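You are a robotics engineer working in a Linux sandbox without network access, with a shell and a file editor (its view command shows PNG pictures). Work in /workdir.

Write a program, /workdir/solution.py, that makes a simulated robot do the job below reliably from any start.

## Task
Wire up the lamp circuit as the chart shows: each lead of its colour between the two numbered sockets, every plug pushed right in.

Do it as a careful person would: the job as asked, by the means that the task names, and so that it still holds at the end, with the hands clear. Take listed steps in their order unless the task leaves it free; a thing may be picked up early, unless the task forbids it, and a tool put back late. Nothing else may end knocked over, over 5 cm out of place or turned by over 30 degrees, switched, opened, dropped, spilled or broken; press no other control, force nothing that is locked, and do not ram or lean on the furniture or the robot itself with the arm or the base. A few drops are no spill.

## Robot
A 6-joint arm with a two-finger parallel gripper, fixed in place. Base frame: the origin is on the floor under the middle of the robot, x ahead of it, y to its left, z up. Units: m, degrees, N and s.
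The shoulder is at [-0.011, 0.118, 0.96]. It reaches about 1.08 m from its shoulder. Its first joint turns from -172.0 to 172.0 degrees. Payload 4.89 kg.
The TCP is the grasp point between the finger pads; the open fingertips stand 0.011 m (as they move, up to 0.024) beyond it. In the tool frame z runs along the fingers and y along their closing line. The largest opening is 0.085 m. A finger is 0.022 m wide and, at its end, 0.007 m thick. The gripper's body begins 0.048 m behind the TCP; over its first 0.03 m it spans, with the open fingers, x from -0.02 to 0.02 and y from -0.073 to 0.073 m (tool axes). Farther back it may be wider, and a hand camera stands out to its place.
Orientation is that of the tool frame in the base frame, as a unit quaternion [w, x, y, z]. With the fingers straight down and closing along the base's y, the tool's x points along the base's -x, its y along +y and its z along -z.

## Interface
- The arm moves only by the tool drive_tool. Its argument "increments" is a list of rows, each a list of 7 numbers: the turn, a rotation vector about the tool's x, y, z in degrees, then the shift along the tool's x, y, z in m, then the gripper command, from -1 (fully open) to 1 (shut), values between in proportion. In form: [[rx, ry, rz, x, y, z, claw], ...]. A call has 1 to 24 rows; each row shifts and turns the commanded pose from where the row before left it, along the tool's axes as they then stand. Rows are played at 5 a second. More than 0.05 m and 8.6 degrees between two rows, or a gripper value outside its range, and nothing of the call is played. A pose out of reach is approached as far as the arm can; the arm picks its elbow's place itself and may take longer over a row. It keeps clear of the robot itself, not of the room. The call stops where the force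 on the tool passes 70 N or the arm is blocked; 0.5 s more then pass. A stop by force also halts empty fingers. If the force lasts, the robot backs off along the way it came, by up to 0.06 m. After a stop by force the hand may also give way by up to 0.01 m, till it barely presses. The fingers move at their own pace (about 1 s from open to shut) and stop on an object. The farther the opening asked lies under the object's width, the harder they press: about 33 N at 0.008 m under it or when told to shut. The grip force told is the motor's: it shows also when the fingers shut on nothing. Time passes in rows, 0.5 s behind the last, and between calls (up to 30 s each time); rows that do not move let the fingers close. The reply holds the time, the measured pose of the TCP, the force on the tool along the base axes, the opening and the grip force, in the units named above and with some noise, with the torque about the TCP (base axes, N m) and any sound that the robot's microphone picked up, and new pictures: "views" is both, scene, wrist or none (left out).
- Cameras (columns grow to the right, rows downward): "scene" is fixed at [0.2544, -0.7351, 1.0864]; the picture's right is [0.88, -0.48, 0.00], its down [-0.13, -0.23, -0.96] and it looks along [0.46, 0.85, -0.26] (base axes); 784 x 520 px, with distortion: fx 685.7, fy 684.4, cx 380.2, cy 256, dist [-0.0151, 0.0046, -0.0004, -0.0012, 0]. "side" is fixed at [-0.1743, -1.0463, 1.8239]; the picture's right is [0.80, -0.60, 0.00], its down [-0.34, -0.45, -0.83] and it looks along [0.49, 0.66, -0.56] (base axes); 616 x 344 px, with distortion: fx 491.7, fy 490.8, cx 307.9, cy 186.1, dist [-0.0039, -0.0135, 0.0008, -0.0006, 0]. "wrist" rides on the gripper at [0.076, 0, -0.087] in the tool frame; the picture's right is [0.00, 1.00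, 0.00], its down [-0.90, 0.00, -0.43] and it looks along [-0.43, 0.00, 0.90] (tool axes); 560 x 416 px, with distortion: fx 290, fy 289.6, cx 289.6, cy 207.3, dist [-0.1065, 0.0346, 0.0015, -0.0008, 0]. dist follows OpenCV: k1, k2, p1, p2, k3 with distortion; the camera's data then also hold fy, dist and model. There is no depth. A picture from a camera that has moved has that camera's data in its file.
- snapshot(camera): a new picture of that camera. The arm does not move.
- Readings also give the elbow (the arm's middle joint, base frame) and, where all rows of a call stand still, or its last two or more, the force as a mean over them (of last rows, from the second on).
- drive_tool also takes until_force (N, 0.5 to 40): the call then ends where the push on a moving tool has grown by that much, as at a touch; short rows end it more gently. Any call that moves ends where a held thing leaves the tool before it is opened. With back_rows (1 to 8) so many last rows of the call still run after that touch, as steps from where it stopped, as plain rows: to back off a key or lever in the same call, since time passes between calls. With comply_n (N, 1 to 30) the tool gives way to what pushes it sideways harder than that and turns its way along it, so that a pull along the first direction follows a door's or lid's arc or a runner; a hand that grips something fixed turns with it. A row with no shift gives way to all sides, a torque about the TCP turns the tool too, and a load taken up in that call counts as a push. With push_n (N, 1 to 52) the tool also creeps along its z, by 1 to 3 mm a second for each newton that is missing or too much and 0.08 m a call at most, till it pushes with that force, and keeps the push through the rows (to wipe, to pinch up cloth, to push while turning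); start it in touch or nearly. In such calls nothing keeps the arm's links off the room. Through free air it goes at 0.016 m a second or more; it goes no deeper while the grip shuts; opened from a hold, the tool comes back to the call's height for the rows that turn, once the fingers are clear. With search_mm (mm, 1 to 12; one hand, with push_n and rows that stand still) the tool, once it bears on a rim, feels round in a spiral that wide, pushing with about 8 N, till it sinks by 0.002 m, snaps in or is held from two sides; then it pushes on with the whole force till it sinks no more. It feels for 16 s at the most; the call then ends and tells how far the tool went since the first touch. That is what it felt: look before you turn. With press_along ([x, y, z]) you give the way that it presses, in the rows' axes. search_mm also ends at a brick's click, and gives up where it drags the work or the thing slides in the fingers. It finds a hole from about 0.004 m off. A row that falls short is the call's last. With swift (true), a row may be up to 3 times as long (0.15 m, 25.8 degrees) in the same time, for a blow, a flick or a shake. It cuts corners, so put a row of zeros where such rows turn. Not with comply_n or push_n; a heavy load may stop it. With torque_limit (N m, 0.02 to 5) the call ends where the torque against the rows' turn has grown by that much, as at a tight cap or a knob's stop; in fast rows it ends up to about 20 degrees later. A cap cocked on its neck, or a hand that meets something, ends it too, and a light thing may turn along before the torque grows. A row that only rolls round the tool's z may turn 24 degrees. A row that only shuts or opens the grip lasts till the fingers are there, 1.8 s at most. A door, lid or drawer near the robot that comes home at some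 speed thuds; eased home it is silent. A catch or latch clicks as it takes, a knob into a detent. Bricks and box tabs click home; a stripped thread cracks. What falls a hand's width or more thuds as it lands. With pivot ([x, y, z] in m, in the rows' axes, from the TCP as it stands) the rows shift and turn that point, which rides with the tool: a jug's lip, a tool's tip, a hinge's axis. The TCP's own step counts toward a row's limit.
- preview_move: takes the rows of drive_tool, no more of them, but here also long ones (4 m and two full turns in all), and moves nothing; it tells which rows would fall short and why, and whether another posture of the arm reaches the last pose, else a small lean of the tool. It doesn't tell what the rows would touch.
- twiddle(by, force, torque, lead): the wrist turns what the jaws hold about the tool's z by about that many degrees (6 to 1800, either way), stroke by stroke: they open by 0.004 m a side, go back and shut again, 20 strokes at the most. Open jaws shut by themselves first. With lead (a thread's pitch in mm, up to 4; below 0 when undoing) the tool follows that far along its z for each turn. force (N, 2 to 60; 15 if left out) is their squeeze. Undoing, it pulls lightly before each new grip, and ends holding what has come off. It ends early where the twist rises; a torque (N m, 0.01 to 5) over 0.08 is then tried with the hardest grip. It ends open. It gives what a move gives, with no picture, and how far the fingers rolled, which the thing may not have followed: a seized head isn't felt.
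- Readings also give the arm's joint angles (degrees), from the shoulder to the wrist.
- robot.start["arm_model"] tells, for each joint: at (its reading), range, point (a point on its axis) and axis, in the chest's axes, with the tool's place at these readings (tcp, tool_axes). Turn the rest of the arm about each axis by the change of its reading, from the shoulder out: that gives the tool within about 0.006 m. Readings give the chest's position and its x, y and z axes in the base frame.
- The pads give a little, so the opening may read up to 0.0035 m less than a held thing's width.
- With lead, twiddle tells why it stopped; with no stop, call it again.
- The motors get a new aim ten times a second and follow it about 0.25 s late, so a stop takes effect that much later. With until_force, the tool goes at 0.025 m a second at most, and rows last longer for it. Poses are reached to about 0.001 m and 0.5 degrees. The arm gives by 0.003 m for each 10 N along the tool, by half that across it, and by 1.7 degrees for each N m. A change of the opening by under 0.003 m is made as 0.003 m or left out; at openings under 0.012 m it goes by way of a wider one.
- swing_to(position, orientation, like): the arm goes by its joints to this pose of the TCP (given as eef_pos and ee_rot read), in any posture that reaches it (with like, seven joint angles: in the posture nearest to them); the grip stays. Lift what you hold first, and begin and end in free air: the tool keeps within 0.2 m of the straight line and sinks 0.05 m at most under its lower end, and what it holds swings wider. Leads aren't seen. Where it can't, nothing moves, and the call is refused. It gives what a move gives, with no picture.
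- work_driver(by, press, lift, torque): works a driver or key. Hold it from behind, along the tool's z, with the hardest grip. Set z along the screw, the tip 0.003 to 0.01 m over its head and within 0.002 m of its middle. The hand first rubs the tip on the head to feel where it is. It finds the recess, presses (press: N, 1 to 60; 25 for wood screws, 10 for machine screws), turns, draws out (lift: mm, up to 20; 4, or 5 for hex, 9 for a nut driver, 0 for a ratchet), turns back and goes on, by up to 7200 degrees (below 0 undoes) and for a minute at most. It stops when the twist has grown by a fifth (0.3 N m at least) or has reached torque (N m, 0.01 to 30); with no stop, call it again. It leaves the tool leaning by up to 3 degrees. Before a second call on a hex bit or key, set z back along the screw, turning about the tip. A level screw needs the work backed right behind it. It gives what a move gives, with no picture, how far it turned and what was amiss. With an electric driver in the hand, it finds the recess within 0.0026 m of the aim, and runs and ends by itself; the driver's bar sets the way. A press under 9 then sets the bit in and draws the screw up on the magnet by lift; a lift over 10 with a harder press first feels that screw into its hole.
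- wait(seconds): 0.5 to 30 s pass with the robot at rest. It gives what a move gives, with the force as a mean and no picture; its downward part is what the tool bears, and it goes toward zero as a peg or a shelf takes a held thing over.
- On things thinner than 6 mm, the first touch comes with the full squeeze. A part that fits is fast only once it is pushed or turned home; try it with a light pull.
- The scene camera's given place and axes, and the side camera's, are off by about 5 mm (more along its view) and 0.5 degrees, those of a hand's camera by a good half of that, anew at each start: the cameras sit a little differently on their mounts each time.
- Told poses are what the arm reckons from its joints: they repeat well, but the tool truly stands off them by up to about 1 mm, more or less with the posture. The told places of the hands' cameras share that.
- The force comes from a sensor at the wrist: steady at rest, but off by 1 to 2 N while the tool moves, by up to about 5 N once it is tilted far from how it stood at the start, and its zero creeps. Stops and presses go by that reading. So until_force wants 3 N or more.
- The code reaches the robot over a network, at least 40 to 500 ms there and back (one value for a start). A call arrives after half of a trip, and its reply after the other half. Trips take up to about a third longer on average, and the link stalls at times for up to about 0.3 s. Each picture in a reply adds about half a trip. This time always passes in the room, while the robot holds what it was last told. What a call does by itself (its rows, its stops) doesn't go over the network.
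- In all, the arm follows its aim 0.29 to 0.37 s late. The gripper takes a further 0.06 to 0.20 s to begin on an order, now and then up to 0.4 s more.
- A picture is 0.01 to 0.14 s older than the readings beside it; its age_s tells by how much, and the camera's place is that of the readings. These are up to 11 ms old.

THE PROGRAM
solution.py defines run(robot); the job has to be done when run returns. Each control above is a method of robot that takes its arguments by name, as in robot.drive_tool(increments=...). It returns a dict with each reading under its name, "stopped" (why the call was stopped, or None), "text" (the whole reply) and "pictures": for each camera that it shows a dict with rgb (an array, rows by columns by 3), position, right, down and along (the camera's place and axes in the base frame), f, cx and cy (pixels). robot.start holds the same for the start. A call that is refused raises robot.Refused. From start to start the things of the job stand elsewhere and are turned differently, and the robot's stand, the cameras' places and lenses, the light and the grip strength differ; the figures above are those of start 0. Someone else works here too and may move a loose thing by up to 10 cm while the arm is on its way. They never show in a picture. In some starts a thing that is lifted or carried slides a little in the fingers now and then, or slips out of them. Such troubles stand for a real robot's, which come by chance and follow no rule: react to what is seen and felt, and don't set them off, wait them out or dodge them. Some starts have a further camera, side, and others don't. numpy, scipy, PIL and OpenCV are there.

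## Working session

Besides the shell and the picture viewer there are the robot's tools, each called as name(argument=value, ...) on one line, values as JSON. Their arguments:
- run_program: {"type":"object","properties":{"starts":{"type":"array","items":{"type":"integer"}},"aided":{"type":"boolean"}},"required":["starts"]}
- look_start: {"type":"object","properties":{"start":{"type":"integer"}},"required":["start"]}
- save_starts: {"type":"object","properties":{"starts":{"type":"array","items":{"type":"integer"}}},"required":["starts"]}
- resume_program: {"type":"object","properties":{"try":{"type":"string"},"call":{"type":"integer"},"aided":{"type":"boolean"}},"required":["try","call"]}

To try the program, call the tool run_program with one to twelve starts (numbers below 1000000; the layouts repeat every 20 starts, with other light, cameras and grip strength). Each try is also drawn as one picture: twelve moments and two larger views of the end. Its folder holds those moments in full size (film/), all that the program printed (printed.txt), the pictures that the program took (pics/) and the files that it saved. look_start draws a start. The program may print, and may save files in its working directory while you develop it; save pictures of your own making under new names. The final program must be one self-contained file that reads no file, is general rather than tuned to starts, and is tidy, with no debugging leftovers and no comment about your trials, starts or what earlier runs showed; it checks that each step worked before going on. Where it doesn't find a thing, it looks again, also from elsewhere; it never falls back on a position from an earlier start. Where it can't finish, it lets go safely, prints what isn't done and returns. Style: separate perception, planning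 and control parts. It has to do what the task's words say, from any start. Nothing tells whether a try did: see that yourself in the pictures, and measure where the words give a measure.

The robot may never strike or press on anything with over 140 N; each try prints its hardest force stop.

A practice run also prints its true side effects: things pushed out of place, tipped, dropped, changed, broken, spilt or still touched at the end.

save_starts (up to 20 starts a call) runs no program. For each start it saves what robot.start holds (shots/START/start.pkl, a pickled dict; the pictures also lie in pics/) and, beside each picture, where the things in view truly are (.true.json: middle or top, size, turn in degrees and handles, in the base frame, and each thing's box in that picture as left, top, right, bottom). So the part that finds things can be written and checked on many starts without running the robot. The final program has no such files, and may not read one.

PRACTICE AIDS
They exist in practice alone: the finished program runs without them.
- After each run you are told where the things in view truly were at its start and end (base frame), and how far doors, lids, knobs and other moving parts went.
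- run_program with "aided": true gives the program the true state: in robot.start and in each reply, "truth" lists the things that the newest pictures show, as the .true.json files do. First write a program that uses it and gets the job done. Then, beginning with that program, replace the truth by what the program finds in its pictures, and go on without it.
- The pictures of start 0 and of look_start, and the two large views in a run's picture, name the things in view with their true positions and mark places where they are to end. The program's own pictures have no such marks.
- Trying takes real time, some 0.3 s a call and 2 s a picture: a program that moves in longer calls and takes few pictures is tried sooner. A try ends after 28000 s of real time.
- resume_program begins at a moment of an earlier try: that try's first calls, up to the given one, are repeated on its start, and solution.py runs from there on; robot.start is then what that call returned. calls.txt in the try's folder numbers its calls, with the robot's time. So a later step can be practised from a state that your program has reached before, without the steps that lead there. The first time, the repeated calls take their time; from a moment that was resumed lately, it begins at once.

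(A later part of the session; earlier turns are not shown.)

```bash
cd /workdir; cat src/50_plan.py src/55_ways.py
```

```text
# ======================================================================== planning: what to do next

HOOK_REACH = 0.135
PATIENCE = 4


@dataclass(frozen=True)
class Wire:
    """One line of the chart. Sockets are counted from 0."""
    colour: str
    sockets: tuple

    def other(self, socket):
        return sum(self.sockets) - socket

    def loop(self, offsets):
        """Points along the U that the finished lead will roughly form in front of its sockets."""
        first, second = offsets[list(self.sockets)]
        angles = np.linspace(0, np.pi, 81)
        across = np.sign(np.cos(angles)) * np.abs(np.cos(angles)) ** 1.4
        depth = 0.545 * CABLE_LENGTH - 0.19 * abs(first - second)
        return np.c_[-0.04 - depth * np.sin(angles), (first + second) / 2 + across * (first - second) / 2]


WIRES = tuple(Wire(colour, (first - 1, second - 1)) for colour, first, second in CHART)


@dataclass
class Move:
    """A loose plug, its lead, and the socket it is to go into; with haul, the whole lead is lifted on the way."""
    lead: Lead
    wire: Wire
    plug: Plug
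    socket: int
    haul: bool = False

    @property
    def partner(self):
        return next((plug for plug in self.lead.plugs if plug is not self.plug), None)

    @property
    def other_socket(self):
        return self.wire.other(self.socket)


def match_leads(leads, wires, offsets):
    """Pairs of a loose lead and the wire it will become: the shortest ways within each colour."""
    pairs = []
    for colour in COLOURS:
        own = [lead for lead in leads if lead.plugs[0].colour == colour]
        wanted = [wire for wire in wires if wire.colour == colour]
        count = min(len(own), len(wanted))
        options = [list(zip(some, order)) for some in itertools.combinations(own, count)
                   for order in itertools.permutations(wanted, count)]
        pairs += min(options, key=lambda option: sum(
            (lead.plugs[0].middle[1] - offsets[k]) ** 2 for lead, wire in option for k in wire.sockets))
    return pairs


def overshadowed(plug, loop):
    """From 0 to 1, how much a loop would hinder gripping a plug; most where it hangs above the bench."""
    distances = np.linalg.norm(plug.point([-0.02, -0.005, 0.01])[:, None, :2] - loop, axis=-1).min(0)
    return float(np.max(np.clip((0.030 - distances) / 0.012, 0, 1) * np.interp(loop[:, 0], (-0.19, -0.13), (0.4, 1))))


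def order_leads(pairs, offsets):
    """The order in which finished loops come to lie on as few waiting leads as possible.

    A covered lead counts the more, the farther it has to travel.
    """
    harm = np.zeros((len(pairs), len(pairs)))
    for (i, (_, done)), (j, (lead, wire)) in itertools.permutations(enumerate(pairs), 2):
        low, high = sorted(offsets[list(done.sockets)])
        sides = np.array([plug.middle[1] for plug in lead.plugs])
        covered = np.clip(np.minimum(sides - low, high - sides) / 0.04 + 1, 0, 1).mean()
        travel = np.abs(offsets[list(wire.sockets)] - sides.mean()).max()
        harm[i, j] = (0.5 * covered * (1 + (travel / 0.15) ** 2)
                      + sum(overshadowed(plug, done.loop(offsets)) for plug in lead.plugs))
    order = min(itertools.permutations(range(len(pairs))), key=lambda p: np.triu(harm[np.ix_(p, p)]).sum())
    return [pairs[k] for k in order]


def first_moves(lead, wire, offsets, setbacks):
    """Moves that begin a lead, best first: left plug to left socket, and away from its partner.

    A partner that is far from that socket, or has proved hard to grip, is hauled along.
    """
    if len(lead.plugs) == 1:
        plug = lead.plugs[0]
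        return [Move(lead, wire, plug, min(wire.sockets, key=lambda k: abs(offsets[k] - plug.middle[1])))]
    loop = np.vstack([lead.plugs[0].middle[:2], lead.cable, lead.plugs[1].middle[:2]])
    turning = np.sum(loop[:, 0] * np.roll(loop[:, 1], -1) - loop[:, 1] * np.roll(loop[:, 0], -1))
    left, right = lead.plugs if turning > 0 else lead.plugs[::-1]
    left_socket, right_socket = sorted(wire.sockets)
    moves = [(offsets[left_socket] - right.middle[1], Move(lead, wire, left, left_socket)),
             (left.middle[1] - offsets[right_socket], Move(lead, wire, right, right_socket))]
    for _, move in moves:
        move.haul = (abs(move.partner.middle[1] - offsets[move.socket]) > 0.75 * CABLE_LENGTH
                     or setbacks[move.other_socket] >= PATIENCE)
    return [move for _, move in sorted(moves, key=lambda entry: max(entry[0] - 0.09, 4 * (0.09 - entry[0])))]


def plan_moves(leads, seated, offsets, setbacks):
    """All possible moves, the next one first: half-done leads, then new ones; after setbacks a move waits."""
    moves = []
    for lead in leads:
        anchor = lead.plugs[0].socket
        if anchor is not None and len(lead.plugs) == 2:
            wire = next(wire for wire in WIRES if anchor in wire.sockets)
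            moves.append(Move(lead, wire, lead.plugs[1], wire.other(anchor)))
    loose = [lead for lead in leads if lead.plugs[0].socket is None]
    untouched = [wire for wire in WIRES if not any(k in seated for k in wire.sockets)]
    for lead, wire in order_leads(match_leads(loose, untouched, offsets), offsets):
        moves += first_moves(lead, wire, offsets, setbacks)
    return sorted(moves, key=lambda move: setbacks[move.socket] // PATIENCE)


def in_the_way(moves, offsets):
    """The waiting moves whose plugs the first move's loop would come to hinder, worst first."""
    first = moves[0]
    if first.lead.plugs[0].socket is not None:
        return []
    rated = [(overshadowed(move.plug, first.wire.loop(offsets)), move) for move in moves if move.lead is not first.lead]
    return [move for share, move in sorted(rated, key=lambda entry: -entry[0]) if share > 0.5]


def loops_before(moves, move, offsets):
    """The loops that will be laid before a move's lead has its turn."""
    earlier = itertools.takewhile(lambda other: other.lead is not move.lead, moves)
    return [wire.loop(offsets) for wire in {other.wire for other in earlier}]


def hook_on_the_way(mosaic, move, offsets, fixed_colours):
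    """Where, along a plug's cable, it crosses a fixed cable that the way to its socket crosses again; or None.

    Carried over a cable that it lies under, a lead is wound round it, and jams or curls up.
    """
    plug, cable = move.plug, move.lead.cable_from(move.plug)
    stub = cable[:int(HOOK_REACH / CABLE_STEP)]
    way = every_millimetre([plug.middle[:2], *(p[:2] for p in carry_path(plug.middle, offsets[move.socket]))])[:-50]
    if not len(way):
        return None
    own = np.vstack([plug.point(np.linspace(SLEEVE_END, PIN_TIP, 8))[:, :2], stub])
    apart = np.linalg.norm(way[:, None] - own, axis=-1).min(1) > 0.012
    met = (mosaic.grid.read(mosaic.cover, way)[apart] > 0.45).any(0)
    met[COLOURS.index(plug.colour)] |= (np.linalg.norm(way[:, None] - cable[len(stub) + 8:], axis=-1) < 0.003).any()
    places = np.nonzero(crossings(mosaic, stub)[:, met & np.isin(COLOURS, fixed_colours)].any(1))[0]
    return SLEEVE_END - places.max() / 1000 if len(places) else None


def free_spot(mosaic, move, wanted, loops=(), neighbours=None):
    """A place near wanted for the middle of a loose plug, with room for the fingers round it.

    loops are still to be laid. With neighbours, the plug has to leave its place, and not toward those.
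    """
    grid, plug, partner = mosaic.grid, move.plug, move.partner
    taken = np.uint8((mosaic.cover.sum(-1) > 0.4) | ~mosaic.top)
    grid.draw(taken, plug.point([BODY_HALF, SLEEVE_END]), 0.020, 0)
    if partner is not None:
        grid.draw(taken, move.lead.cable_from(plug)[:20], 0.008, 0)
    weight = np.float32(taken) + 2 * at_least(taken, 8)
    for loop in loops:
        grid.draw(weight, loop, 0.008, 1.0)
    clutter = cv2.blur(weight, (44, 50)) + 0.4 * cv2.blur(weight, (70, 90))
    spots = grid.points[::5, ::5].reshape(-1, 2)
    anchored = partner is not None and partner.socket is not None
    spots = spots[(spots[:, 0] > (-0.25 if anchored else -0.22)) & (spots[:, 0] < -0.11) & (np.abs(spots[:, 1]) < 0.38)]
    costs = grid.read(clutter, spots) + 1.2 * np.linalg.norm(spots - wanted[:2], axis=1)
    if anchored:
        costs += np.linalg.norm(spots - partner.point(SLEEVE_END)[:2], axis=1) > 0.7 * CABLE_LENGTH
    if neighbours is not None:
        ways = spots - plug.middle[:2]
        costs += np.linalg.norm(ways, axis=1) < 0.03
        for other in neighbours:
            toward = (other.middle - plug.middle)[:2]
            share = np.clip(ways @ toward / (ways * ways + 1e-9).sum(1), 0, 1)
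            closest = np.linalg.norm(share[:, None] * ways - toward, axis=1)
            costs += 0.3 * (closest < min(np.linalg.norm(toward), 0.025) - 0.001)
            if np.linalg.norm(toward) < 0.028:
                costs += 0.3 * (np.abs((ways - toward) @ heading(plug.yaw + 90)[:2]) < 0.055)
    return spots[np.argmin(costs)]


# ======================================================================== planning: grips


def clears_boxes(position, axes, opening):
    """Whether the hand keeps off the boxes and the chart at this pose in the row's frame."""
    half = opening / 2
    slices = [(0, 0.011, half + 0.008, FINGER_REACH), (0, 0.012, half + 0.016, 0.010), (0, 0.019, half + 0.036, -0.015),
              (0, 0.020, 0.068, -0.048), (0, 0.042, 0.065, -0.080), (0.076, 0.030, 0.030, -0.070)]
    corners = np.array([(x + a * dx, b * dy, z) for x, dx, dy, z in slices for a in (1, -1) for b in (1, -1)])
    points = position + corners @ axes.T
    return not any(((points[:, 0] > depth) & (points[:, 2] < height)).any() for depth, height in BOX_PROFILE)


@dataclass
class Grip:
    """A way to take hold from above. along is the place on the plug or, far behind, on its cable.

    way is where the lead points there; slide is how far to move it that way before it is lifted.
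    """
    position: np.ndarray
    yaw: float
    way: float
    opening: float
    along: float
    risk: float = 0.0
    slide: float = 0.0

    @property
    def on_body(self):
        return abs(self.along) < 0.021

    @property
    def far_behind(self):
        return self.along < -0.045

    def repeats(self, tried):
        return sum(np.linalg.norm(self.position[:2] - grip.position[:2]) < 0.012 for grip in tried)

    def facing(self, way):
        """The hand's yaw at which the held lead points that way, or as nearly as the wrist allows."""
        return float(np.clip(self.yaw + wrap(way - self.way), -LARGEST_YAW, LARGEST_YAW))


def slide_free(near, along):
    """How far to slide a plug gripped here, so that it lifts no cable with it; and the risk that is left."""
    plug = near.plug
    crossings = np.array([t for t in np.arange(-0.040, PIN_TIP, 0.004)
                          if near.area(near.tall | near.fixed, plug.point(t), plug.yaw, (0, 0.004), (0, 0.008)) > 4])
    ahead, behind = crossings[crossings >= along], crossings[crossings < along]
    if len(ahead):
        return ahead.min() - PIN_TIP - 0.012, 0.8 * (len(behind) > 0)
    if len(behind) and along > SLEEVE_END:
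        advance = behind.max() + 0.06
        return (advance, 0.2) if plug.point(PIN_TIP + advance)[0] < -0.045 else (0.0, 0.8)
    return 0.0, 0.0


def rate_grip(near, point, yaw, opening, along, flipped=False):
    """The grip at this point of a plug or its cable, with its risk; None where the hand cannot go."""
    length = (-FINGER_HALF_WIDTH - 0.0015, FINGER_HALF_WIDTH + 0.002)
    outer = opening / 2 + FINGER_THICKNESS + 0.0015
    flat = near.area(near.any, point, yaw, length, (0, outer))
    slide, risk = slide_free(near, along)
    risk += (near.area(near.tall, point, yaw, length, (0, outer)) / 8
             + near.area(near.thick, point, yaw, length, (0, outer + 0.005)) / 8
             + near.area(near.fixed, point, yaw, length, (0, outer + 0.010)))
    if abs(along) < 0.021:
        tips = max(point[2] - 0.0043, 0.004 if flat > 4 else 0)
        risk += 0.3 * (flat > 4) + flat / 600
    else:
        tips = 0.0
        risk += flat / 12 + near.area(near.any, point, yaw, (-0.017, 0.017), (0, outer + 0.004)) / 150
    hand_yaw = wrap(yaw + 180 * flipped)
    position = np.r_[point[:2], tips + FINGER_REACH]
    if abs(hand_yaw) > LARGEST_YAW or not clears_boxes(position, hand_axes(hand_yaw), opening):
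        return None
    return Grip(position, hand_yaw, yaw, opening, along, risk, slide)


def grip_for_socket(near):
    """The best grip from which the plug can go straight into a socket, or None."""
    plug = near.plug
    grips = [rate_grip(near, plug.point(along), plug.yaw, opening, along)
             for along in np.linspace(-0.013, -0.001, 5) for opening in (0.021, 0.016)]
    return min((grip for grip in grips if grip and -25 < plug.pitch < 10), default=None,
               key=lambda grip: grip.risk + 25 * abs(grip.along + 0.005) + 0.1 * (grip.opening < 0.02))


def grip_for_clearing(near, tried, behind=PIN_TIP):
    """The best grip on a plug, its pin or the first stretch of its cable; behind a place, away from tried ones."""
    plug, cable = near.plug, near.cable
    places = [(plug.point(along), plug.yaw, 0.017, along) for along in np.arange(-0.020, 0.0201, 0.004)]
    places += [(plug.point(along), plug.yaw, 0.013, along) for along in (0.031, -0.031, -0.035)]
    places += [(cable[k - 2:k + 3].mean(0), bearing(cable[k - 2] - cable[k + 2]), 0.013, SLEEVE_END - k * CABLE_STEP)
               for k in range(2, len(cable) - 2) if near.cable_shows[k - 2:k + 3].all()]
    grips = [rate_grip(near, *place, flipped) for place in places if place[3] < behind for flipped in (False, True)]
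    return min((grip for grip in grips if grip), default=None, key=lambda grip: (
        grip.risk + 8 * abs(grip.along) + abs(wrap(grip.yaw - grip.way)) / 1000
        + grip.repeats(tried) * (1 + grip.risk)))


def grip_for_seated(plug):
    """The grip on the sleeve of a plug in its socket, from which the fingers push on the body's rear face."""
    along = -BODY_HALF - FINGER_HALF_WIDTH - 0.002
    return Grip(plug.point(along) + (FINGER_REACH - 0.005) * UP, 0.0, 0.0, 0.021, along)


# ======================================================================== planning: ways

CARRY = 0.055
LANE = -0.10


def carry_path(start, socket_side):
    """A low way to a socket: the lead stays flat on the bench and so keeps its shape."""
    return [np.array([min(start[0], LANE), start[1], CARRY]), np.array([LANE, socket_side, CARRY])]


def haul_path(start, socket_side, landing):
    """A way high enough for the whole lead to hang free, which then lays its other plug on landing."""
    high = CABLE_LENGTH + 0.10
    return [np.array([-0.13, start[1], high]), np.array([landing[0] + 0.07, landing[1], high]),
            np.array([landing[0] - 0.06, landing[1], high / 2]), np.array([LANE - 0.04, socket_side, 0.10]),
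            np.array([LANE, socket_side, CARRY])]


def trail_path(start, grip, spot, partner):
    """A way for a held cable: up till its plug hangs free, then down and back, so that the plug lies on spot.

    Gives the points and the yaw that the plug will have. A seated partner limits how far the cable can go.
    """
    length = -grip.along
    anchor, slack = start, np.inf
    if partner is not None and partner.socket is not None:
        anchor, slack = partner.point(SLEEVE_END) + (0, 0, 0.02), CABLE_LENGTH - length - 0.015

    def end(yaw):
        return np.r_[spot, CARRY] - length * heading(yaw)

    def overreach(point):
        return max(np.linalg.norm(point - anchor) - slack, 0)

    yaw = min(range(-80, 81, 10), key=lambda y: overreach(end(y)) + max(-0.32 - end(y)[0], 0) + abs(y) / 5000)
    high = length + 0.07
    points = np.array([np.r_[(start - 0.03 * heading(grip.way))[:2], high], np.r_[spot, high], end(yaw)])
    return [p + (anchor - p) * overreach(p) / np.linalg.norm(p - anchor) for p in points], yaw
```

```bash
cd /workdir; cat src/60_hand.py src/65_skills.py; cat dev/brief.py
```

```text
# ======================================================================== control: the hand


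class Hand:
    """Straight moves in the row's frame. The robot adds up steps, so the aim is kept here too."""

    def __init__(self, robot):
        self.robot, self.reply = robot, robot.start
        self.row = Row(SOCKET_HEIGHT * UP, 0.0)
        self.mount = np.zeros(6)
        self.opening = FULL_OPENING
        self.sounds = []
        self.snagged = False
        self.idle_force = np.zeros(3)
        self.aim = self._measured()

    @property
    def position(self):
        return self.row.from_base(self._measured()[0])

    @property
    def turn(self):
        """The hand's turn away from fingers down and facing the sockets."""
        return self.row.axes.T @ self._measured()[1] @ FINGERS_DOWN

    @property
    def yaw(self):
        return bearing(self.turn[:, 0])

    @property
    def force(self):
        return np.array(self.reply["force"], float) @ self.row.axes

    @property
    def width(self):
        return self.reply["grip_width"]

    def _measured(self):
        w, x, y, z = self.reply["ee_rot"]
        return np.array(self.reply["eef_pos"], float), Rotation.from_quat([x, y, z, w]).as_matrix()

    def _drive(self, steps, **options):
        claw = 1 - 2 * self.opening / FULL_OPENING
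        self.reply = self.robot.drive_tool(increments=[[*map(float, step), claw] for step in steps], **options)
        self.sounds += re.findall(r"[a-z]+", str(self.reply.get("heard") or ""))
        if self.reply["stopped"]:
            self.aim = self._measured()
        return not self.reply["stopped"]

    def _move(self, goal, goal_axes, step, guard):
        position, axes = self.aim
        shift, turn = goal - position, Rotation.from_matrix(axes.T @ goal_axes).as_rotvec()
        count = int(np.ceil(max(np.linalg.norm(shift) / step, np.degrees(np.linalg.norm(turn)) / 8, 1)))
        steps = [np.r_[np.degrees(turn), shift @ axes @ Rotation.from_rotvec(turn * k / count).as_matrix()] / count
                 for k in range(count)]
        for first in range(0, count, 24):
            if not self._drive(steps[first:first + 24], **({"until_force": guard} if guard else {})):
                return False
        self.aim = goal, goal_axes
        if np.linalg.norm(self._measured()[0] - goal) > 0.02:
            self.aim = self._measured()
            return False
        return True

    def go(self, position, yaw=0.0, tilt=0.0, step=0.045, guard=None):
        """Go straight to a pose; with guard, stop at that force. True on arrival."""
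        return self._move(self.row.to_base(position), self.row.axes @ hand_axes(yaw, tilt), step, guard)

    def shift(self, vector, step=0.02, guard=None):
        return self._move(self.aim[0] + self.row.axes @ vector, self.aim[1], step, guard)

    def set_opening(self, opening):
        self.opening = opening
        self._drive(np.zeros((2, 6)))

    def feel_for_hole(self, force):
        """Press ahead and feel round till the held pin sinks in."""
        ahead = self.row.axes[:, 0] @ self.aim[1]
        self._drive(np.zeros((4, 6)), push_n=force, search_mm=5, press_along=ahead.tolist())
        self.aim = self._measured()

    def look(self):
        self._drive(np.zeros((1, 6)), views="wrist")
        return View(self.reply["pictures"]["wrist"], self.mount)

    def in_hand(self, plug):
        """A plug's pose relative to the hand."""
        return plug.moved(self.turn.T, -self.turn.T @ self.position)

    def in_row(self, held):
        return held.moved(self.turn, self.position)


# ======================================================================== control: handling plugs

HOVER = 0.085
CLEAR_OF_LEADS = 0.31
SNAG_FORCE = 6
LARGEST_PUSH = 42


def holds_plug(hand):
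    return 0.0095 < hand.width < 0.015


def let_go(hand):
    """Open a little and rise out of the leads' reach. A cable that has caught on a finger is eased off."""
    hand.set_opening(min(max(hand.width + 0.008, 0.013), FULL_OPENING))
    for ahead, side, turn in ((0.06, 0.0, 0), (0.03, 0.05, 30), (0.0, -0.10, -60), (-0.04, 0.05, 30)):
        if hand.shift((CLEAR_OF_LEADS - hand.position[2]) * UP, guard=SNAG_FORCE):
            return
        hand.snagged = True
        log('caught', hand.position * 1000, hand.force)
        x, y, z = hand.position
        if z < HOVER:
            hand.shift(np.array([-0.012, side / 5, -0.003]), guard=2 * SNAG_FORCE)
        else:
            hand.opening = 0.013 if hand.opening > 0.04 else FULL_OPENING
            hand.go([min(x + ahead, -0.07), y + side, max(z - 0.03, HOVER)],
                    np.clip(hand.yaw + turn, -60, 60), guard=2 * SNAG_FORCE)
    hand.shift((CLEAR_OF_LEADS - hand.position[2]) * UP, step=0.003, guard=35)


def take(hand, grip):
    """Lower the fingers round a plug or cable and shut them. False if they are stopped or hold the wrong thing."""
    hand.opening = grip.opening
    above = np.r_[grip.position[:2], max(0.065, grip.position[2] + 0.02)]
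    if hand.go(above + 0.025 * UP, grip.yaw) and hand.go(above, grip.yaw, step=0.015):
        hand.idle_force = hand.force
        hand.go(grip.position + 0.016 * UP + above - hand.position, grip.yaw, guard=4)
        touch = 0.003 if grip.position[2] < FINGER_REACH + 0.001 else 0.0
        hand.shift(grip.position - touch * UP - hand.position, step=0.003, guard=4)
        log('take', (hand.position - grip.position) * 1000, hand.force)
        if hand.position[2] < grip.position[2] + 0.003:
            hand.set_opening(0.0)
            log('shut', hand.width, hand.force)
            if holds_plug(hand) if grip.on_body else 0.0006 < hand.width < 0.009:
                return True
    let_go(hand)
    return False


def slide_out(hand, grip):
    """Slide what is held along the bench, out from under anything that lies across it."""
    way = heading(grip.way) * grip.slide
    way *= min(1, max(hand.position[0] + 0.31, 0) / max(-way[0], 1e-6))
    return not grip.slide or (hand.shift(0.0015 * UP) and hand.shift(way, guard=SNAG_FORCE))


def follow(hand, path, yaw=0.0):
    """Carry something through points; False where it snags or is lost."""
    arrived = all(hand.go(point, yaw, step=0.01, guard=SNAG_FORCE) for point in path)
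    hand.snagged |= not arrived
    return arrived


def lift(hand, grip):
    return follow(hand, [np.r_[hand.position[:2], CARRY]], grip.yaw)


def set_down(hand, backward=np.zeros(3)):
    """Lower what is held to the bench and leave it there."""
    for _ in range(3):
        goal = np.r_[(hand.position + backward)[:2], FINGER_REACH + 0.002]
        if hand.shift(goal - hand.position, step=0.004, guard=4) or hand.position[2] < CARRY:
            break
    let_go(hand)


def lay_down(hand, grip, held, spot, yaw):
    """Put the held plug's middle on a spot, last drawing it backward so that it trails straight."""
    hand_yaw = grip.facing(yaw)
    place = np.r_[spot - (attitude(hand_yaw) @ held.middle)[:2], CARRY]
    place[0] = np.clip(place[0], -0.32, -0.08)
    ahead = (0.015 if grip.along < SLEEVE_END else 0.0) * heading(hand_yaw + held.yaw)
    follow(hand, [place + ahead], hand_yaw)
    set_down(hand, -ahead)


def trail(hand, grip, spot, partner):
    """Draw a plug out by its cable and lay it on top of everything. True if all of that was done."""
    (up, *rest), yaw = trail_path(hand.position, grip, spot, partner)
    done = follow(hand, [up], grip.yaw) and follow(hand, rest, grip.facing(yaw))
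    set_down(hand)
    return done


class Insertion:
    """Puts the held plug into a socket. The pin's tip is steered by the measured pose of the hand.

    bias is where sockets are felt to be, against where they are seen; it is improved in place.
    """

    def __init__(self, hand, held, socket, bias):
        self.hand, self.held, self.bias = hand, held, bias
        self.hole = np.array([0.0, hand.row.offsets[socket], SOCKET_HEIGHT])
        self.trim = np.zeros(3)
        self.earlier_sounds = len(hand.sounds)

    @property
    def snapped(self):
        return "snap" in self.hand.sounds[self.earlier_sounds:]

    @property
    def tip(self):
        return self.hand.in_row(self.held).point(PIN_TIP) - self.hole

    def pose(self, depth):
        yaw, tilt = -self.held.yaw, -self.held.pitch
        return self.hole + depth * AHEAD + self.trim - attitude(yaw, tilt) @ self.held.point(PIN_TIP), yaw, tilt

    def go(self, depth, **options):
        return self.hand.go(*self.pose(depth), **options)

    def sight(self):
        """See how the plug lies in the fingers and where the socket is beside its pin."""
        hand = self.hand
        if not self.go(-0.035, step=0.01, guard=SNAG_FORCE) and np.abs(self.tip + 0.035 * AHEAD).max() > 0.005:
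            return False
        view = hand.look()
        plug, agreement = measure_held(view, hand.row, hand.in_row(self.held))
        log('sight', (hand.in_hand(plug).middle - self.held.middle) * 1000, round(hand.in_hand(plug).yaw, 1), round(hand.in_hand(plug).pitch - self.held.pitch, 1), round(agreement, 2))
        if agreement > 0.45:
            self.held = hand.in_hand(plug)
        ring = ring_beside_pin(view, hand.row, self.hole)
        log('ring', ring and round(ring * 1000, 1))
        self.hole[1] += ring or 0.0
        position, yaw, tilt = self.pose(PIN_TIP - BODY_HALF)
        return holds_plug(hand) and abs(tilt) < 30 and clears_boxes(position, hand_axes(yaw, tilt), hand.width)

    def enter(self):
        """Bring the pin into the hole, by feel if it meets the rim."""
        for depth in (-0.010, -0.006, -0.003):
            self.go(depth, step=0.004, guard=SNAG_FORCE)
            self.trim[1:] -= 0.8 * (self.tip - self.bias)[1:]
        log('front', self.tip * 1000, self.trim * 1000)
        self.go(0.008, step=0.002, guard=8)
        log('enter', self.tip * 1000, self.hand.force)
        if self.tip[0] < 0.004 and holds_plug(self.hand):
            before = self.tip[0]
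            self.hand.feel_for_hole(12)
            log('search', self.tip * 1000, self.hand.force)
            if self.tip[0] < max(before + 0.002, 0.003) or np.abs(self.tip[1:]).max() > 0.008:
                return False
            self.bias[1:] += 0.5 * (np.clip(self.tip, -0.001, 0.001) - self.bias)[1:]
        return holds_plug(self.hand)

    def press_home(self):
        """Push till the plug snaps in, and a little more; give up where the fingers slide along it.

        The arm gives under the push and would wedge the pin, so the hand yields to side forces.
        """
        hand, home = self.hand, PIN_TIP - BODY_HALF
        self.trim[1:] = self.tip[1:]
        for depth in home + 0.002 * np.arange(12):
            snapped = self.snapped
            moved = self.go(depth, step=0.003)
            log('push', depth, self.tip * 1000, hand.force, self.snapped)
            sliding = self.tip[0] > home + 0.004 or hand.position[0] > -FINGER_HALF_WIDTH - 0.005
            if snapped or sliding or not moved or hand.force[0] < -LARGEST_PUSH:
                break
            self.trim += ARM_GIVE * (0, 0.7, 1) * (hand.force - hand.idle_force)
        self.trim[1:] = self.tip[1:]
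        self.go(self.tip[0] + 0.001, step=0.004)
        return self.snapped
import sys,re
def nums(l): return [float(x) for x in re.findall(r'-?\d+\.?\d*(?:e-?\d+)?',l)]
def brief(run,only_bad=False):
    lines=[];cur=''
    for l in open(f'/workdir/runs/{run}/log.txt'):
        n=l.split()[0]; w=l.split()[1]; f=nums(l)[1:]; rest=' '.join(l.split()[2:])
        if w=='==': 
            if cur: lines.append(cur)
            cur=''
        elif w=='leads':
            m=l.split('| move')[1]; g=nums(m)
            singles=re.findall(r'([a-z]{3})1:',l.split('|')[0])
            cur+=f"{n} "+(m.split("'")[1][:3]+f'({g[0]:.0f},{g[1]:.0f},{g[2]:.0f})>{g[3]:.0f}' if g else 'none')+(' SINGLE'+','.join(singles) if singles else '')
        elif w=='fit': cur+=(f' z{f[2]:.0f}p{f[4]:.0f}' if f[4] or abs(f[2]-6)>0.2 else '')+(f' ag{f[5]}' if f[5]<0.7 else '')
        elif w=='grip': cur+=' r'+(l.split(' r')[-1].split()[0] if ' r' in l else 'None')+(' b'+l.split(' b')[-1].strip() if ' b' in l and not l.strip().endswith('b0') else '')
        elif w=='clear': cur+=' CLEAR '+' '.join(l.split()[-3:])
        elif w=='take': cur+=f' TAKE{f[:3]}' if abs(f[2])>2 or max(abs(f[0]),abs(f[1]))>1.8 else ''
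        elif w=='shut': cur+=f' w{f[0]*1e3:.1f}' if not 0.012<f[0]<0.013 else ''
        elif w=='sight': cur+=f' SIGHT{f}' if abs(f[0])>1.5 or abs(f[2])>1.5 or abs(f[4])>3 or f[5]<0.6 else ''
        elif w=='ring': cur+=' noring' if not f else (f' ring{f[0]}' if abs(f[0])>1 else '')
        elif w=='front': cur+=f' FRONT{f[1:3]}' if max(abs(f[1]),abs(f[2]))>0.9 else ''
        elif w=='enter': cur+=f' enter{f[0]:.0f}' if f[0]<4 else ''
        elif w=='search': cur+=f' SEARCH{f[:3]}' if f[0]<9 or max(abs(f[1]),abs(f[2]))>1.2 else ''
        elif w=='push': last=f
        elif w=='in': cur+=f' in{last[1]:.0f}/{-last[4]:.0f}N'+('' if 'True' in l else ' NOSNAP')
        elif w=='!': cur+='' if 'snap None' in l or 'it sank and bears' in l else ' !'+n+' '+rest[:75]
        elif w=='spot': cur+=f' to({f[0]:.0f},{f[1]:.0f})'
        elif w=='gap': cur+=f' GAP{f}' if f[1]>1.0 or f[2]<0.7 else ''
        else: cur+=f' {w.upper()} '+rest[:90]
    lines.append(cur)
    for c in lines:
        if not only_bad or re.search(r'[A-Z]{3}|!',c): print(c)
if __name__=='__main__':
    bad='-b' in sys.argv
    for r in sys.argv[1:]:
        if r!='-b': print('##',r); brief(r,bad)
```

run_program(starts=[79,77,76,64,70,72,74,75])

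```text
start 79: the program ran to its end; ended at 1565 s after 626 calls; force stops 0; side effects: none; picture: runs/017_start79/film.png
truly, at the start (base frame, m): red lead middle [0.466, 0.218, 0.743]; red plug middle [0.595, 0.225, 0.746], turned -95.0 degrees; red plug middle [0.593, 0.19, 0.746], turned -93.0 degrees; red lead middle [0.548, 0.405, 0.742]; red plug middle [0.677, 0.415, 0.746], turned -95.0 degrees; red plug middle [0.673, 0.371, 0.746], turned -95.0 degrees; yellow lead middle [0.476, -0.078, 0.742]; yellow plug middle [0.603, -0.104, 0.746], turned -111.0 degrees; yellow plug middle [0.587, -0.145, 0.746], turned -111.0 degrees; yellow lead middle [0.516, 0.151, 0.743]; yellow plug middle [0.643, 0.132, 0.746], turned -109.0 degrees; yellow plug middle [0.632, 0.089, 0.746], turned -111.0 degrees; black lead middle [0.56, 0.009, 0.742]; black plug middle [0.688, 0.03, 0.746], turned -90.0 degrees; black plug middle [0.688, -0.014, 0.746], turned -90.0 degrees; green lead middle [0.544, 0.277, 0.743]
truly, at the end (base frame, m): red lead middle [0.621, 0.3, 0.759]; red plug middle [0.731, 0.18, 0.766], turned 90.0 degrees; red plug middle [0.732, 0.418, 0.766], turned 90.0 degrees; red lead middle [0.607, 0.315, 0.75]; red plug middle [0.732, 0.366, 0.766], turned -90.0 degrees; red plug middle [0.732, 0.299, 0.766], turned -90.0 degrees; yellow lead middle [0.607, -0.052, 0.75]; yellow plug middle [0.731, 0.009, 0.766], turned -90.0 degrees; yellow plug middle [0.731, -0.12, 0.766], turned -90.0 degrees; yellow lead middle [0.611, 0.037, 0.751]; yellow plug middle [0.731, 0.128, 0.766], turned -90.0 degrees; yellow plug middle [0.731, -0.054, 0.766], turned -90.0 degrees; black lead middle [0.631, 0.168, 0.758]; black plug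 middle [0.732, 0.247, 0.766], turned 89.0 degrees; black plug middle [0.731, 0.061, 0.766], turned 90.0 degrees; green lead middle [0.608, -0.162, 0.751]
home 14 setbacks 3

start 77: the program ran to its end; ended at 1504 s after 655 calls; force stops 0; side effects: none; picture: runs/017_start77/film.png
truly, at the start (base frame, m): red lead middle [0.608, 0.273, 0.742]; red plug middle [0.732, 0.237, 0.746], turned -109.0 degrees; red plug middle [0.715, 0.197, 0.746], turned -115.0 degrees; red lead middle [0.642, 0.401, 0.743]; red plug middle [0.751, 0.472, 0.746], turned -66.0 degrees; red plug middle [0.767, 0.43, 0.746], turned -66.0 degrees; yellow lead middle [0.577, -0.149, 0.743]; yellow plug middle [0.671, -0.059, 0.746], turned -56.0 degrees; yellow plug middle [0.696, -0.095, 0.746], turned -56.0 degrees; yellow lead middle [0.642, 0.148, 0.742]; yellow plug middle [0.771, 0.136, 0.746], turned -105.0 degrees; yellow plug middle [0.76, 0.094, 0.746], turned -105.0 degrees; black lead middle [0.635, 0.046, 0.742]; black plug middle [0.765, 0.055, 0.746], turned -96.0 degrees; black plug middle [0.76, 0.011, 0.746], turned -96.0 degrees; green lead middle [0.625, 0.333, 0.744]
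truly, at the end (base frame, m): red lead middle [0.76, 0.311, 0.767]; red plug middle [0.831, 0.468, 0.766], turned 90.0 degrees; red plug middle [0.831, 0.231, 0.766], turned 90.0 degrees; red lead middle [0.704, 0.381, 0.751]; red plug middle [0.831, 0.417, 0.766], turned -90.0 degrees; red plug middle [0.831, 0.35, 0.766], turned -90.0 degrees; yellow lead middle [0.713, -0.031, 0.75]; yellow plug middle [0.831, 0.059, 0.766], turned -90.0 degrees; yellow plug middle [0.831, -0.07, 0.766], turned -90.0 degrees; yellow lead middle [0.71, 0.09, 0.752]; yellow plug middle [0.831, 0.179, 0.766], turned -90.0 degrees; yellow plug middle [0.831, -0.004, 0.766], turned -90.0 degrees; black lead middle [0.735, 0.236, 0.753]; black plug middle [0.831, 0.298, 0.766], turned -90.0 degrees; black plug middle [0.831, 0.112, 0.766], turned -90.0 degrees; green lead middle [0.707, -0.107, 0.751]
home 14 setbacks 1

start 76: the program ran to its end; ended at 1949 s after 747 calls; force stops 0; side effects: none; picture: runs/017_start76/film.png
truly, at the start (base frame, m): red lead middle [0.467, -0.001, 0.742]; red plug middle [0.594, 0.027, 0.746], turned -87.0 degrees; red plug middle [0.596, -0.017, 0.746], turned -87.0 degrees; red lead middle [0.449, 0.206, 0.742]; red plug middle [0.571, 0.256, 0.746], turned -75.0 degrees; red plug middle [0.577, 0.213, 0.746], turned -81.0 degrees; yellow lead middle [0.363, -0.294, 0.741]; yellow plug middle [0.491, -0.247, 0.746], turned -72.0 degrees; yellow plug middle [0.432, -0.211, 0.747], turned -26.0 degrees; yellow lead middle [0.512, -0.099, 0.742]; yellow plug middle [0.636, -0.06, 0.746], turned -82.0 degrees; yellow plug middle [0.642, -0.104, 0.746], turned -82.0 degrees; black lead middle [0.512, -0.183,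 0.742]; black plug middle [0.642, -0.181, 0.746], turned -98.0 degrees; black plug middle [0.636, -0.225, 0.746], turned -98.0 degrees; green lead middle [0.503, 0.121, 0.742]
truly, at the end (base frame, m): red lead middle [0.569, 0.149, 0.751]; red plug middle [0.682, 0.268, 0.766], turned -90.0 degrees; red plug middle [0.681, 0.03, 0.766], turned -90.0 degrees; red lead middle [0.554, 0.184, 0.75]; red plug middle [0.681, 0.216, 0.766], turned -90.0 degrees; red plug middle [0.681, 0.149, 0.766], turned -90.0 degrees; yellow lead middle [0.644, -0.251, 0.758]; yellow plug middle [0.681, -0.141, 0.766], turned -90.0 degrees; yellow plug middle [0.681, -0.27, 0.766], turned -90.0 degrees; yellow lead middle [0.59, -0.135, 0.75]; yellow plug middle [0.681, -0.022, 0.766], turned -90.0 degrees; yellow plug middle [0.681, -0.205, 0.766], turned -89.0 degrees; black lead middle [0.561, 0.005, 0.75]; black plug middle [0.681, 0.097, 0.766], turned -90.0 degrees; black plug middle [0.681, -0.089, 0.766], turned -90.0 degrees; green lead middle [0.565, -0.273, 0.754]
home 14 setbacks 5

start 64: the program ran to its end; ended at 1762 s after 713 calls; force stops 0; side effects: none; picture: runs/017_start64/film.png
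truly, at the start (base frame, m): red lead middle [0.587, -0.012, 0.742]; red plug middle [0.707, 0.038, 0.746], turned -77.0 degrees; red plug middle [0.717, -0.004, 0.746], turned -77.0 degrees; red lead middle [0.528, 0.194, 0.742]; red plug middle [0.649, 0.244, 0.746], turned -77.0 degrees; red plug middle [0.658, 0.201, 0.746], turned -77.0 degrees; yellow lead middle [0.593, -0.33, 0.743]; yellow plug middle [0.706, -0.273, 0.746], turned -77.0 degrees; yellow plug middle [0.725, -0.316, 0.746], turned -77.0 degrees; yellow lead middle [0.616, -0.087, 0.742]; yellow plug middle [0.745, -0.075, 0.746], turned -94.0 degrees; yellow plug middle [0.742, -0.119, 0.746], turned -94.0 degrees; black lead middle [0.584, -0.154, 0.742]; black plug middle [0.713, -0.172, 0.746], turned -108.0 degrees; black plug middle [0.7, -0.214, 0.746], turned -108.0 degrees; green lead middle [0.615, 0.179, 0.744]
truly, at the end (base frame, m): red lead middle [0.697, 0.149, 0.759]; red plug middle [0.782, 0.268, 0.766], turned 91.0 degrees; red plug middle [0.781, 0.03, 0.766], turned 90.0 degrees; red lead middle [0.654, 0.188, 0.751]; red plug middle [0.781, 0.216, 0.766], turned -90.0 degrees; red plug middle [0.781, 0.149, 0.766], turned -90.0 degrees; yellow lead middle [0.656, -0.204, 0.75]; yellow plug middle [0.781, -0.141, 0.766], turned -90.0 degrees; yellow plug middle [0.781, -0.27, 0.766], turned -90.0 degrees; yellow lead middle [0.661, -0.111, 0.751]; yellow plug middle [0.781, -0.022, 0.766], turned -90.0 degrees; yellow plug middle [0.781, -0.205, 0.766], turned -90.0 degrees; black lead middle [0.662, 0.004, 0.75]; black plug middle [0.781, 0.097, 0.766], turned -90.0 degrees; black plug middle [0.781, -0.089, 0.766], turned -90.0 degrees; green lead middle [0.664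, -0.327, 0.772]
home 14 setbacks 6

start 70: the program ran to its end; ended at 1254 s after 544 calls; force stops 0; side effects: none; picture: runs/017_start70/film.png
truly, at the start (base frame, m): red lead middle [0.652, 0.291, 0.742]; red plug middle [0.78, 0.272, 0.746], turned -108.0 degrees; red plug middle [0.767, 0.231, 0.746], turned -108.0 degrees; red lead middle [0.597, 0.443, 0.745]; red plug middle [0.725, 0.47, 0.746], turned 104.0 degrees; red plug middle [0.717, 0.433, 0.746], turned 82.0 degrees; yellow lead middle [0.604, -0.116, 0.742]; yellow plug middle [0.725, -0.068, 0.746], turned -78.0 degrees; yellow plug middle [0.734, -0.111, 0.746], turned -78.0 degrees; yellow lead middle [0.575, 0.108, 0.742]; yellow plug middle [0.695, 0.159, 0.746], turned -77.0 degrees; yellow plug middle [0.705, 0.116, 0.746], turned -77.0 degrees; black lead middle [0.648, 0.025, 0.742]; black plug middle [0.774, 0.056, 0.746], turned -86.0 degrees; black plug middle [0.777, 0.013, 0.746], turned -86.0 degrees; green lead middle [0.626, 0.433, 0.743]
truly, at the end (base frame, m): red lead middle [0.719, 0.346, 0.751]; red plug middle [0.831, 0.468, 0.766], turned -90.0 degrees; red plug middle [0.831, 0.231, 0.766], turned -90.0 degrees; red lead middle [0.722, 0.364, 0.754]; red plug middle [0.831, 0.417, 0.766], turned 90.0 degrees; red plug middle [0.831, 0.35, 0.766], turned 90.0 degrees; yellow lead middle [0.707, -0.002, 0.75]; yellow plug middle [0.831, 0.059, 0.766], turned -90.0 degrees; yellow plug middle [0.831, -0.07, 0.766], turned -90.0 degrees; yellow lead middle [0.711, 0.089, 0.751]; yellow plug middle [0.831, 0.178, 0.766], turned -90.0 degrees; yellow plug middle [0.831, -0.004, 0.766], turned -90.0 degrees; black lead middle [0.711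, 0.205, 0.752]; black plug middle [0.831, 0.297, 0.766], turned -90.0 degrees; black plug middle [0.831, 0.112, 0.766], turned -90.0 degrees; green lead middle [0.707, -0.097, 0.749]
home 14 setbacks 0

start 72: the program ran to its end; ended at 1689 s after 752 calls; force stops 0; side effects: none; picture: runs/017_start72/film.png
truly, at the start (base frame, m): red lead middle [0.461, 0.208, 0.743]; red plug middle [0.588, 0.238, 0.746], turned -86.0 degrees; red plug middle [0.589, 0.194, 0.746], turned -88.0 degrees; red lead middle [0.49, 0.353, 0.743]; red plug middle [0.6, 0.422, 0.746], turned -67.0 degrees; red plug middle [0.616, 0.382, 0.746], turned -69.0 degrees; yellow lead middle [0.486, -0.126, 0.742]; yellow plug middle [0.615, -0.116, 0.746], turned -95.0 degrees; yellow plug middle [0.611, -0.16, 0.746], turned -95.0 degrees; yellow lead middle [0.441, 0.152, 0.743]; yellow plug middle [0.566, 0.132, 0.746], turned -105.0 degrees; yellow plug middle [0.557, 0.088, 0.746], turned -112.0 degrees; black lead middle [0.471, -0.053, 0.742]; black plug middle [0.595, -0.015, 0.746], turned -82.0 degrees; black plug middle [0.601, -0.059, 0.746], turned -82.0 degrees; green lead middle [0.478, 0.292, 0.743]
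truly, at the end (base frame, m): red lead middle [0.569, 0.296, 0.752]; red plug middle [0.681, 0.418, 0.766], turned -90.0 degrees; red plug middle [0.681, 0.181, 0.766], turned -90.0 degrees; red lead middle [0.554, 0.331, 0.75]; red plug middle [0.681, 0.366, 0.766], turned -90.0 degrees; red plug middle [0.681, 0.3, 0.766], turned -90.0 degrees; yellow lead middle [0.557, -0.06, 0.75]; yellow plug middle [0.681, 0.009, 0.766], turned -90.0 degrees; yellow plug middle [0.681, -0.12, 0.766], turned -90.0 degrees; yellow lead middle [0.562, 0.046, 0.753]; yellow plug middle [0.681, 0.129, 0.766], turned -90.0 degrees; yellow plug middle [0.681, -0.054, 0.766], turned -90.0 degrees; black lead middle [0.565, 0.136, 0.751]; black plug middle [0.681, 0.247, 0.766], turned -90.0 degrees; black plug middle [0.681, 0.062, 0.766], turned -90.0 degrees; green lead middle [0.557, -0.148, 0.749]
home 14 setbacks 8

start 74: the program ran to its end; ended at 1277 s after 572 calls; force stops 0; side effects: none; picture: runs/017_start74/film.png
truly, at the start (base frame, m): red lead middle [0.588, 0.244, 0.742]; red plug middle [0.717, 0.228, 0.746], turned -107.0 degrees; red plug middle [0.705, 0.186, 0.746], turned -107.0 degrees; red lead middle [0.514, 0.41, 0.743]; red plug middle [0.646, 0.451, 0.746], turned -74.0 degrees; red plug middle [0.627, 0.432, 0.746], turned -68.0 degrees; yellow lead middle [0.571, -0.069, 0.744]; yellow plug middle [0.695, -0.088, 0.746], turned -106.0 degrees; yellow plug middle [0.69, -0.131, 0.746], turned -109.0 degrees; yellow lead middle [0.553, 0.079, 0.742]; yellow plug middle [0.675, 0.122, 0.746], turned -81.0 degrees; yellow plug middle [0.683, 0.079, 0.746], turned -81.0 degrees; black lead middle [0.493, 0.006, 0.743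]; black plug middle [0.621, 0.041, 0.746], turned -84.0 degrees; black plug middle [0.62, -0.004, 0.746], turned -81.0 degrees; green lead middle [0.57, 0.353, 0.742]
truly, at the end (base frame, m): red lead middle [0.669, 0.349, 0.751]; red plug middle [0.782, 0.468, 0.766], turned -90.0 degrees; red plug middle [0.781, 0.23, 0.766], turned -90.0 degrees; red lead middle [0.655, 0.382, 0.749]; red plug middle [0.782, 0.416, 0.766], turned -90.0 degrees; red plug middle [0.782, 0.349, 0.766], turned -90.0 degrees; yellow lead middle [0.669, -0.001, 0.754]; yellow plug middle [0.781, 0.059, 0.766], turned 90.0 degrees; yellow plug middle [0.781, -0.07, 0.766], turned 90.0 degrees; yellow lead middle [0.661, 0.09, 0.75]; yellow plug middle [0.781, 0.178, 0.766], turned -90.0 degrees; yellow plug middle [0.781, -0.004, 0.766], turned -90.0 degrees; black lead middle [0.661, 0.205, 0.75]; black plug middle [0.782, 0.297, 0.766], turned -90.0 degrees; black plug middle [0.781, 0.111, 0.766], turned -90.0 degrees; green lead middle [0.657, -0.097, 0.75]
home 14 setbacks 2

start 75: the program ran to its end; ended at 5629 s after 1975 calls; force stops 0; side effects: none; picture: runs/017_start75/film.png
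truly, at the start (base frame, m): red lead middle [0.669, 0.183, 0.742]; red plug middle [0.799, 0.186, 0.746], turned -98.0 degrees; red plug middle [0.793, 0.142, 0.746], turned -98.0 degrees; red lead middle [0.633, 0.381, 0.742]; red plug middle [0.762, 0.375, 0.746], turned -103.0 degrees; red plug middle [0.753, 0.332, 0.746], turned -103.0 degrees; yellow lead middle [0.71, -0.154, 0.742]; yellow plug middle [0.84, -0.18, 0.746], turned -117.0 degrees; yellow plug middle [0.82, -0.219, 0.746], turned -117.0 degrees; yellow lead middle [0.664, 0.008, 0.742]; yellow plug middle [0.784, 0.058, 0.746], turned -76.0 degrees; yellow plug middle [0.794, 0.015, 0.746], turned -82.0 degrees; black lead middle [0.616, -0.052, 0.743]; black plug middle [0.736, -0.083, 0.746], turned -113.0 degrees; black plug middle [0.733, -0.117, 0.746], turned -112.0 degrees; green lead middle [0.666, 0.298, 0.742]
truly, at the end (base frame, m): red lead middle [0.768, 0.25, 0.753]; red plug middle [0.882, 0.368, 0.766], turned -90.0 degrees; red plug middle [0.881, 0.13, 0.766], turned -90.0 degrees; red lead middle [0.755, 0.271, 0.75]; red plug middle [0.882, 0.316, 0.766], turned -90.0 degrees; red plug middle [0.882, 0.249, 0.766], turned -90.0 degrees; yellow lead middle [0.756, -0.112, 0.752]; yellow plug middle [0.881, -0.041, 0.766], turned -90.0 degrees; yellow plug middle [0.881, -0.17, 0.766], turned -90.0 degrees; yellow lead middle [0.761, -0.014, 0.75]; yellow plug middle [0.881, 0.078, 0.766], turned -90.0 degrees; yellow plug middle [0.881, -0.104, 0.766], turned -90.0 degrees; black lead middle [0.78, 0.109, 0.763]; black plug middle [0.881, 0.011, 0.766], turned -90.0 degrees; black plug middle [0.882, 0.197, 0.766], turned -90.0 degrees; green lead middle [0.767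, -0.288, 0.748]
Not done: the green lead from 10 to 13.
home 12 setbacks 54
```

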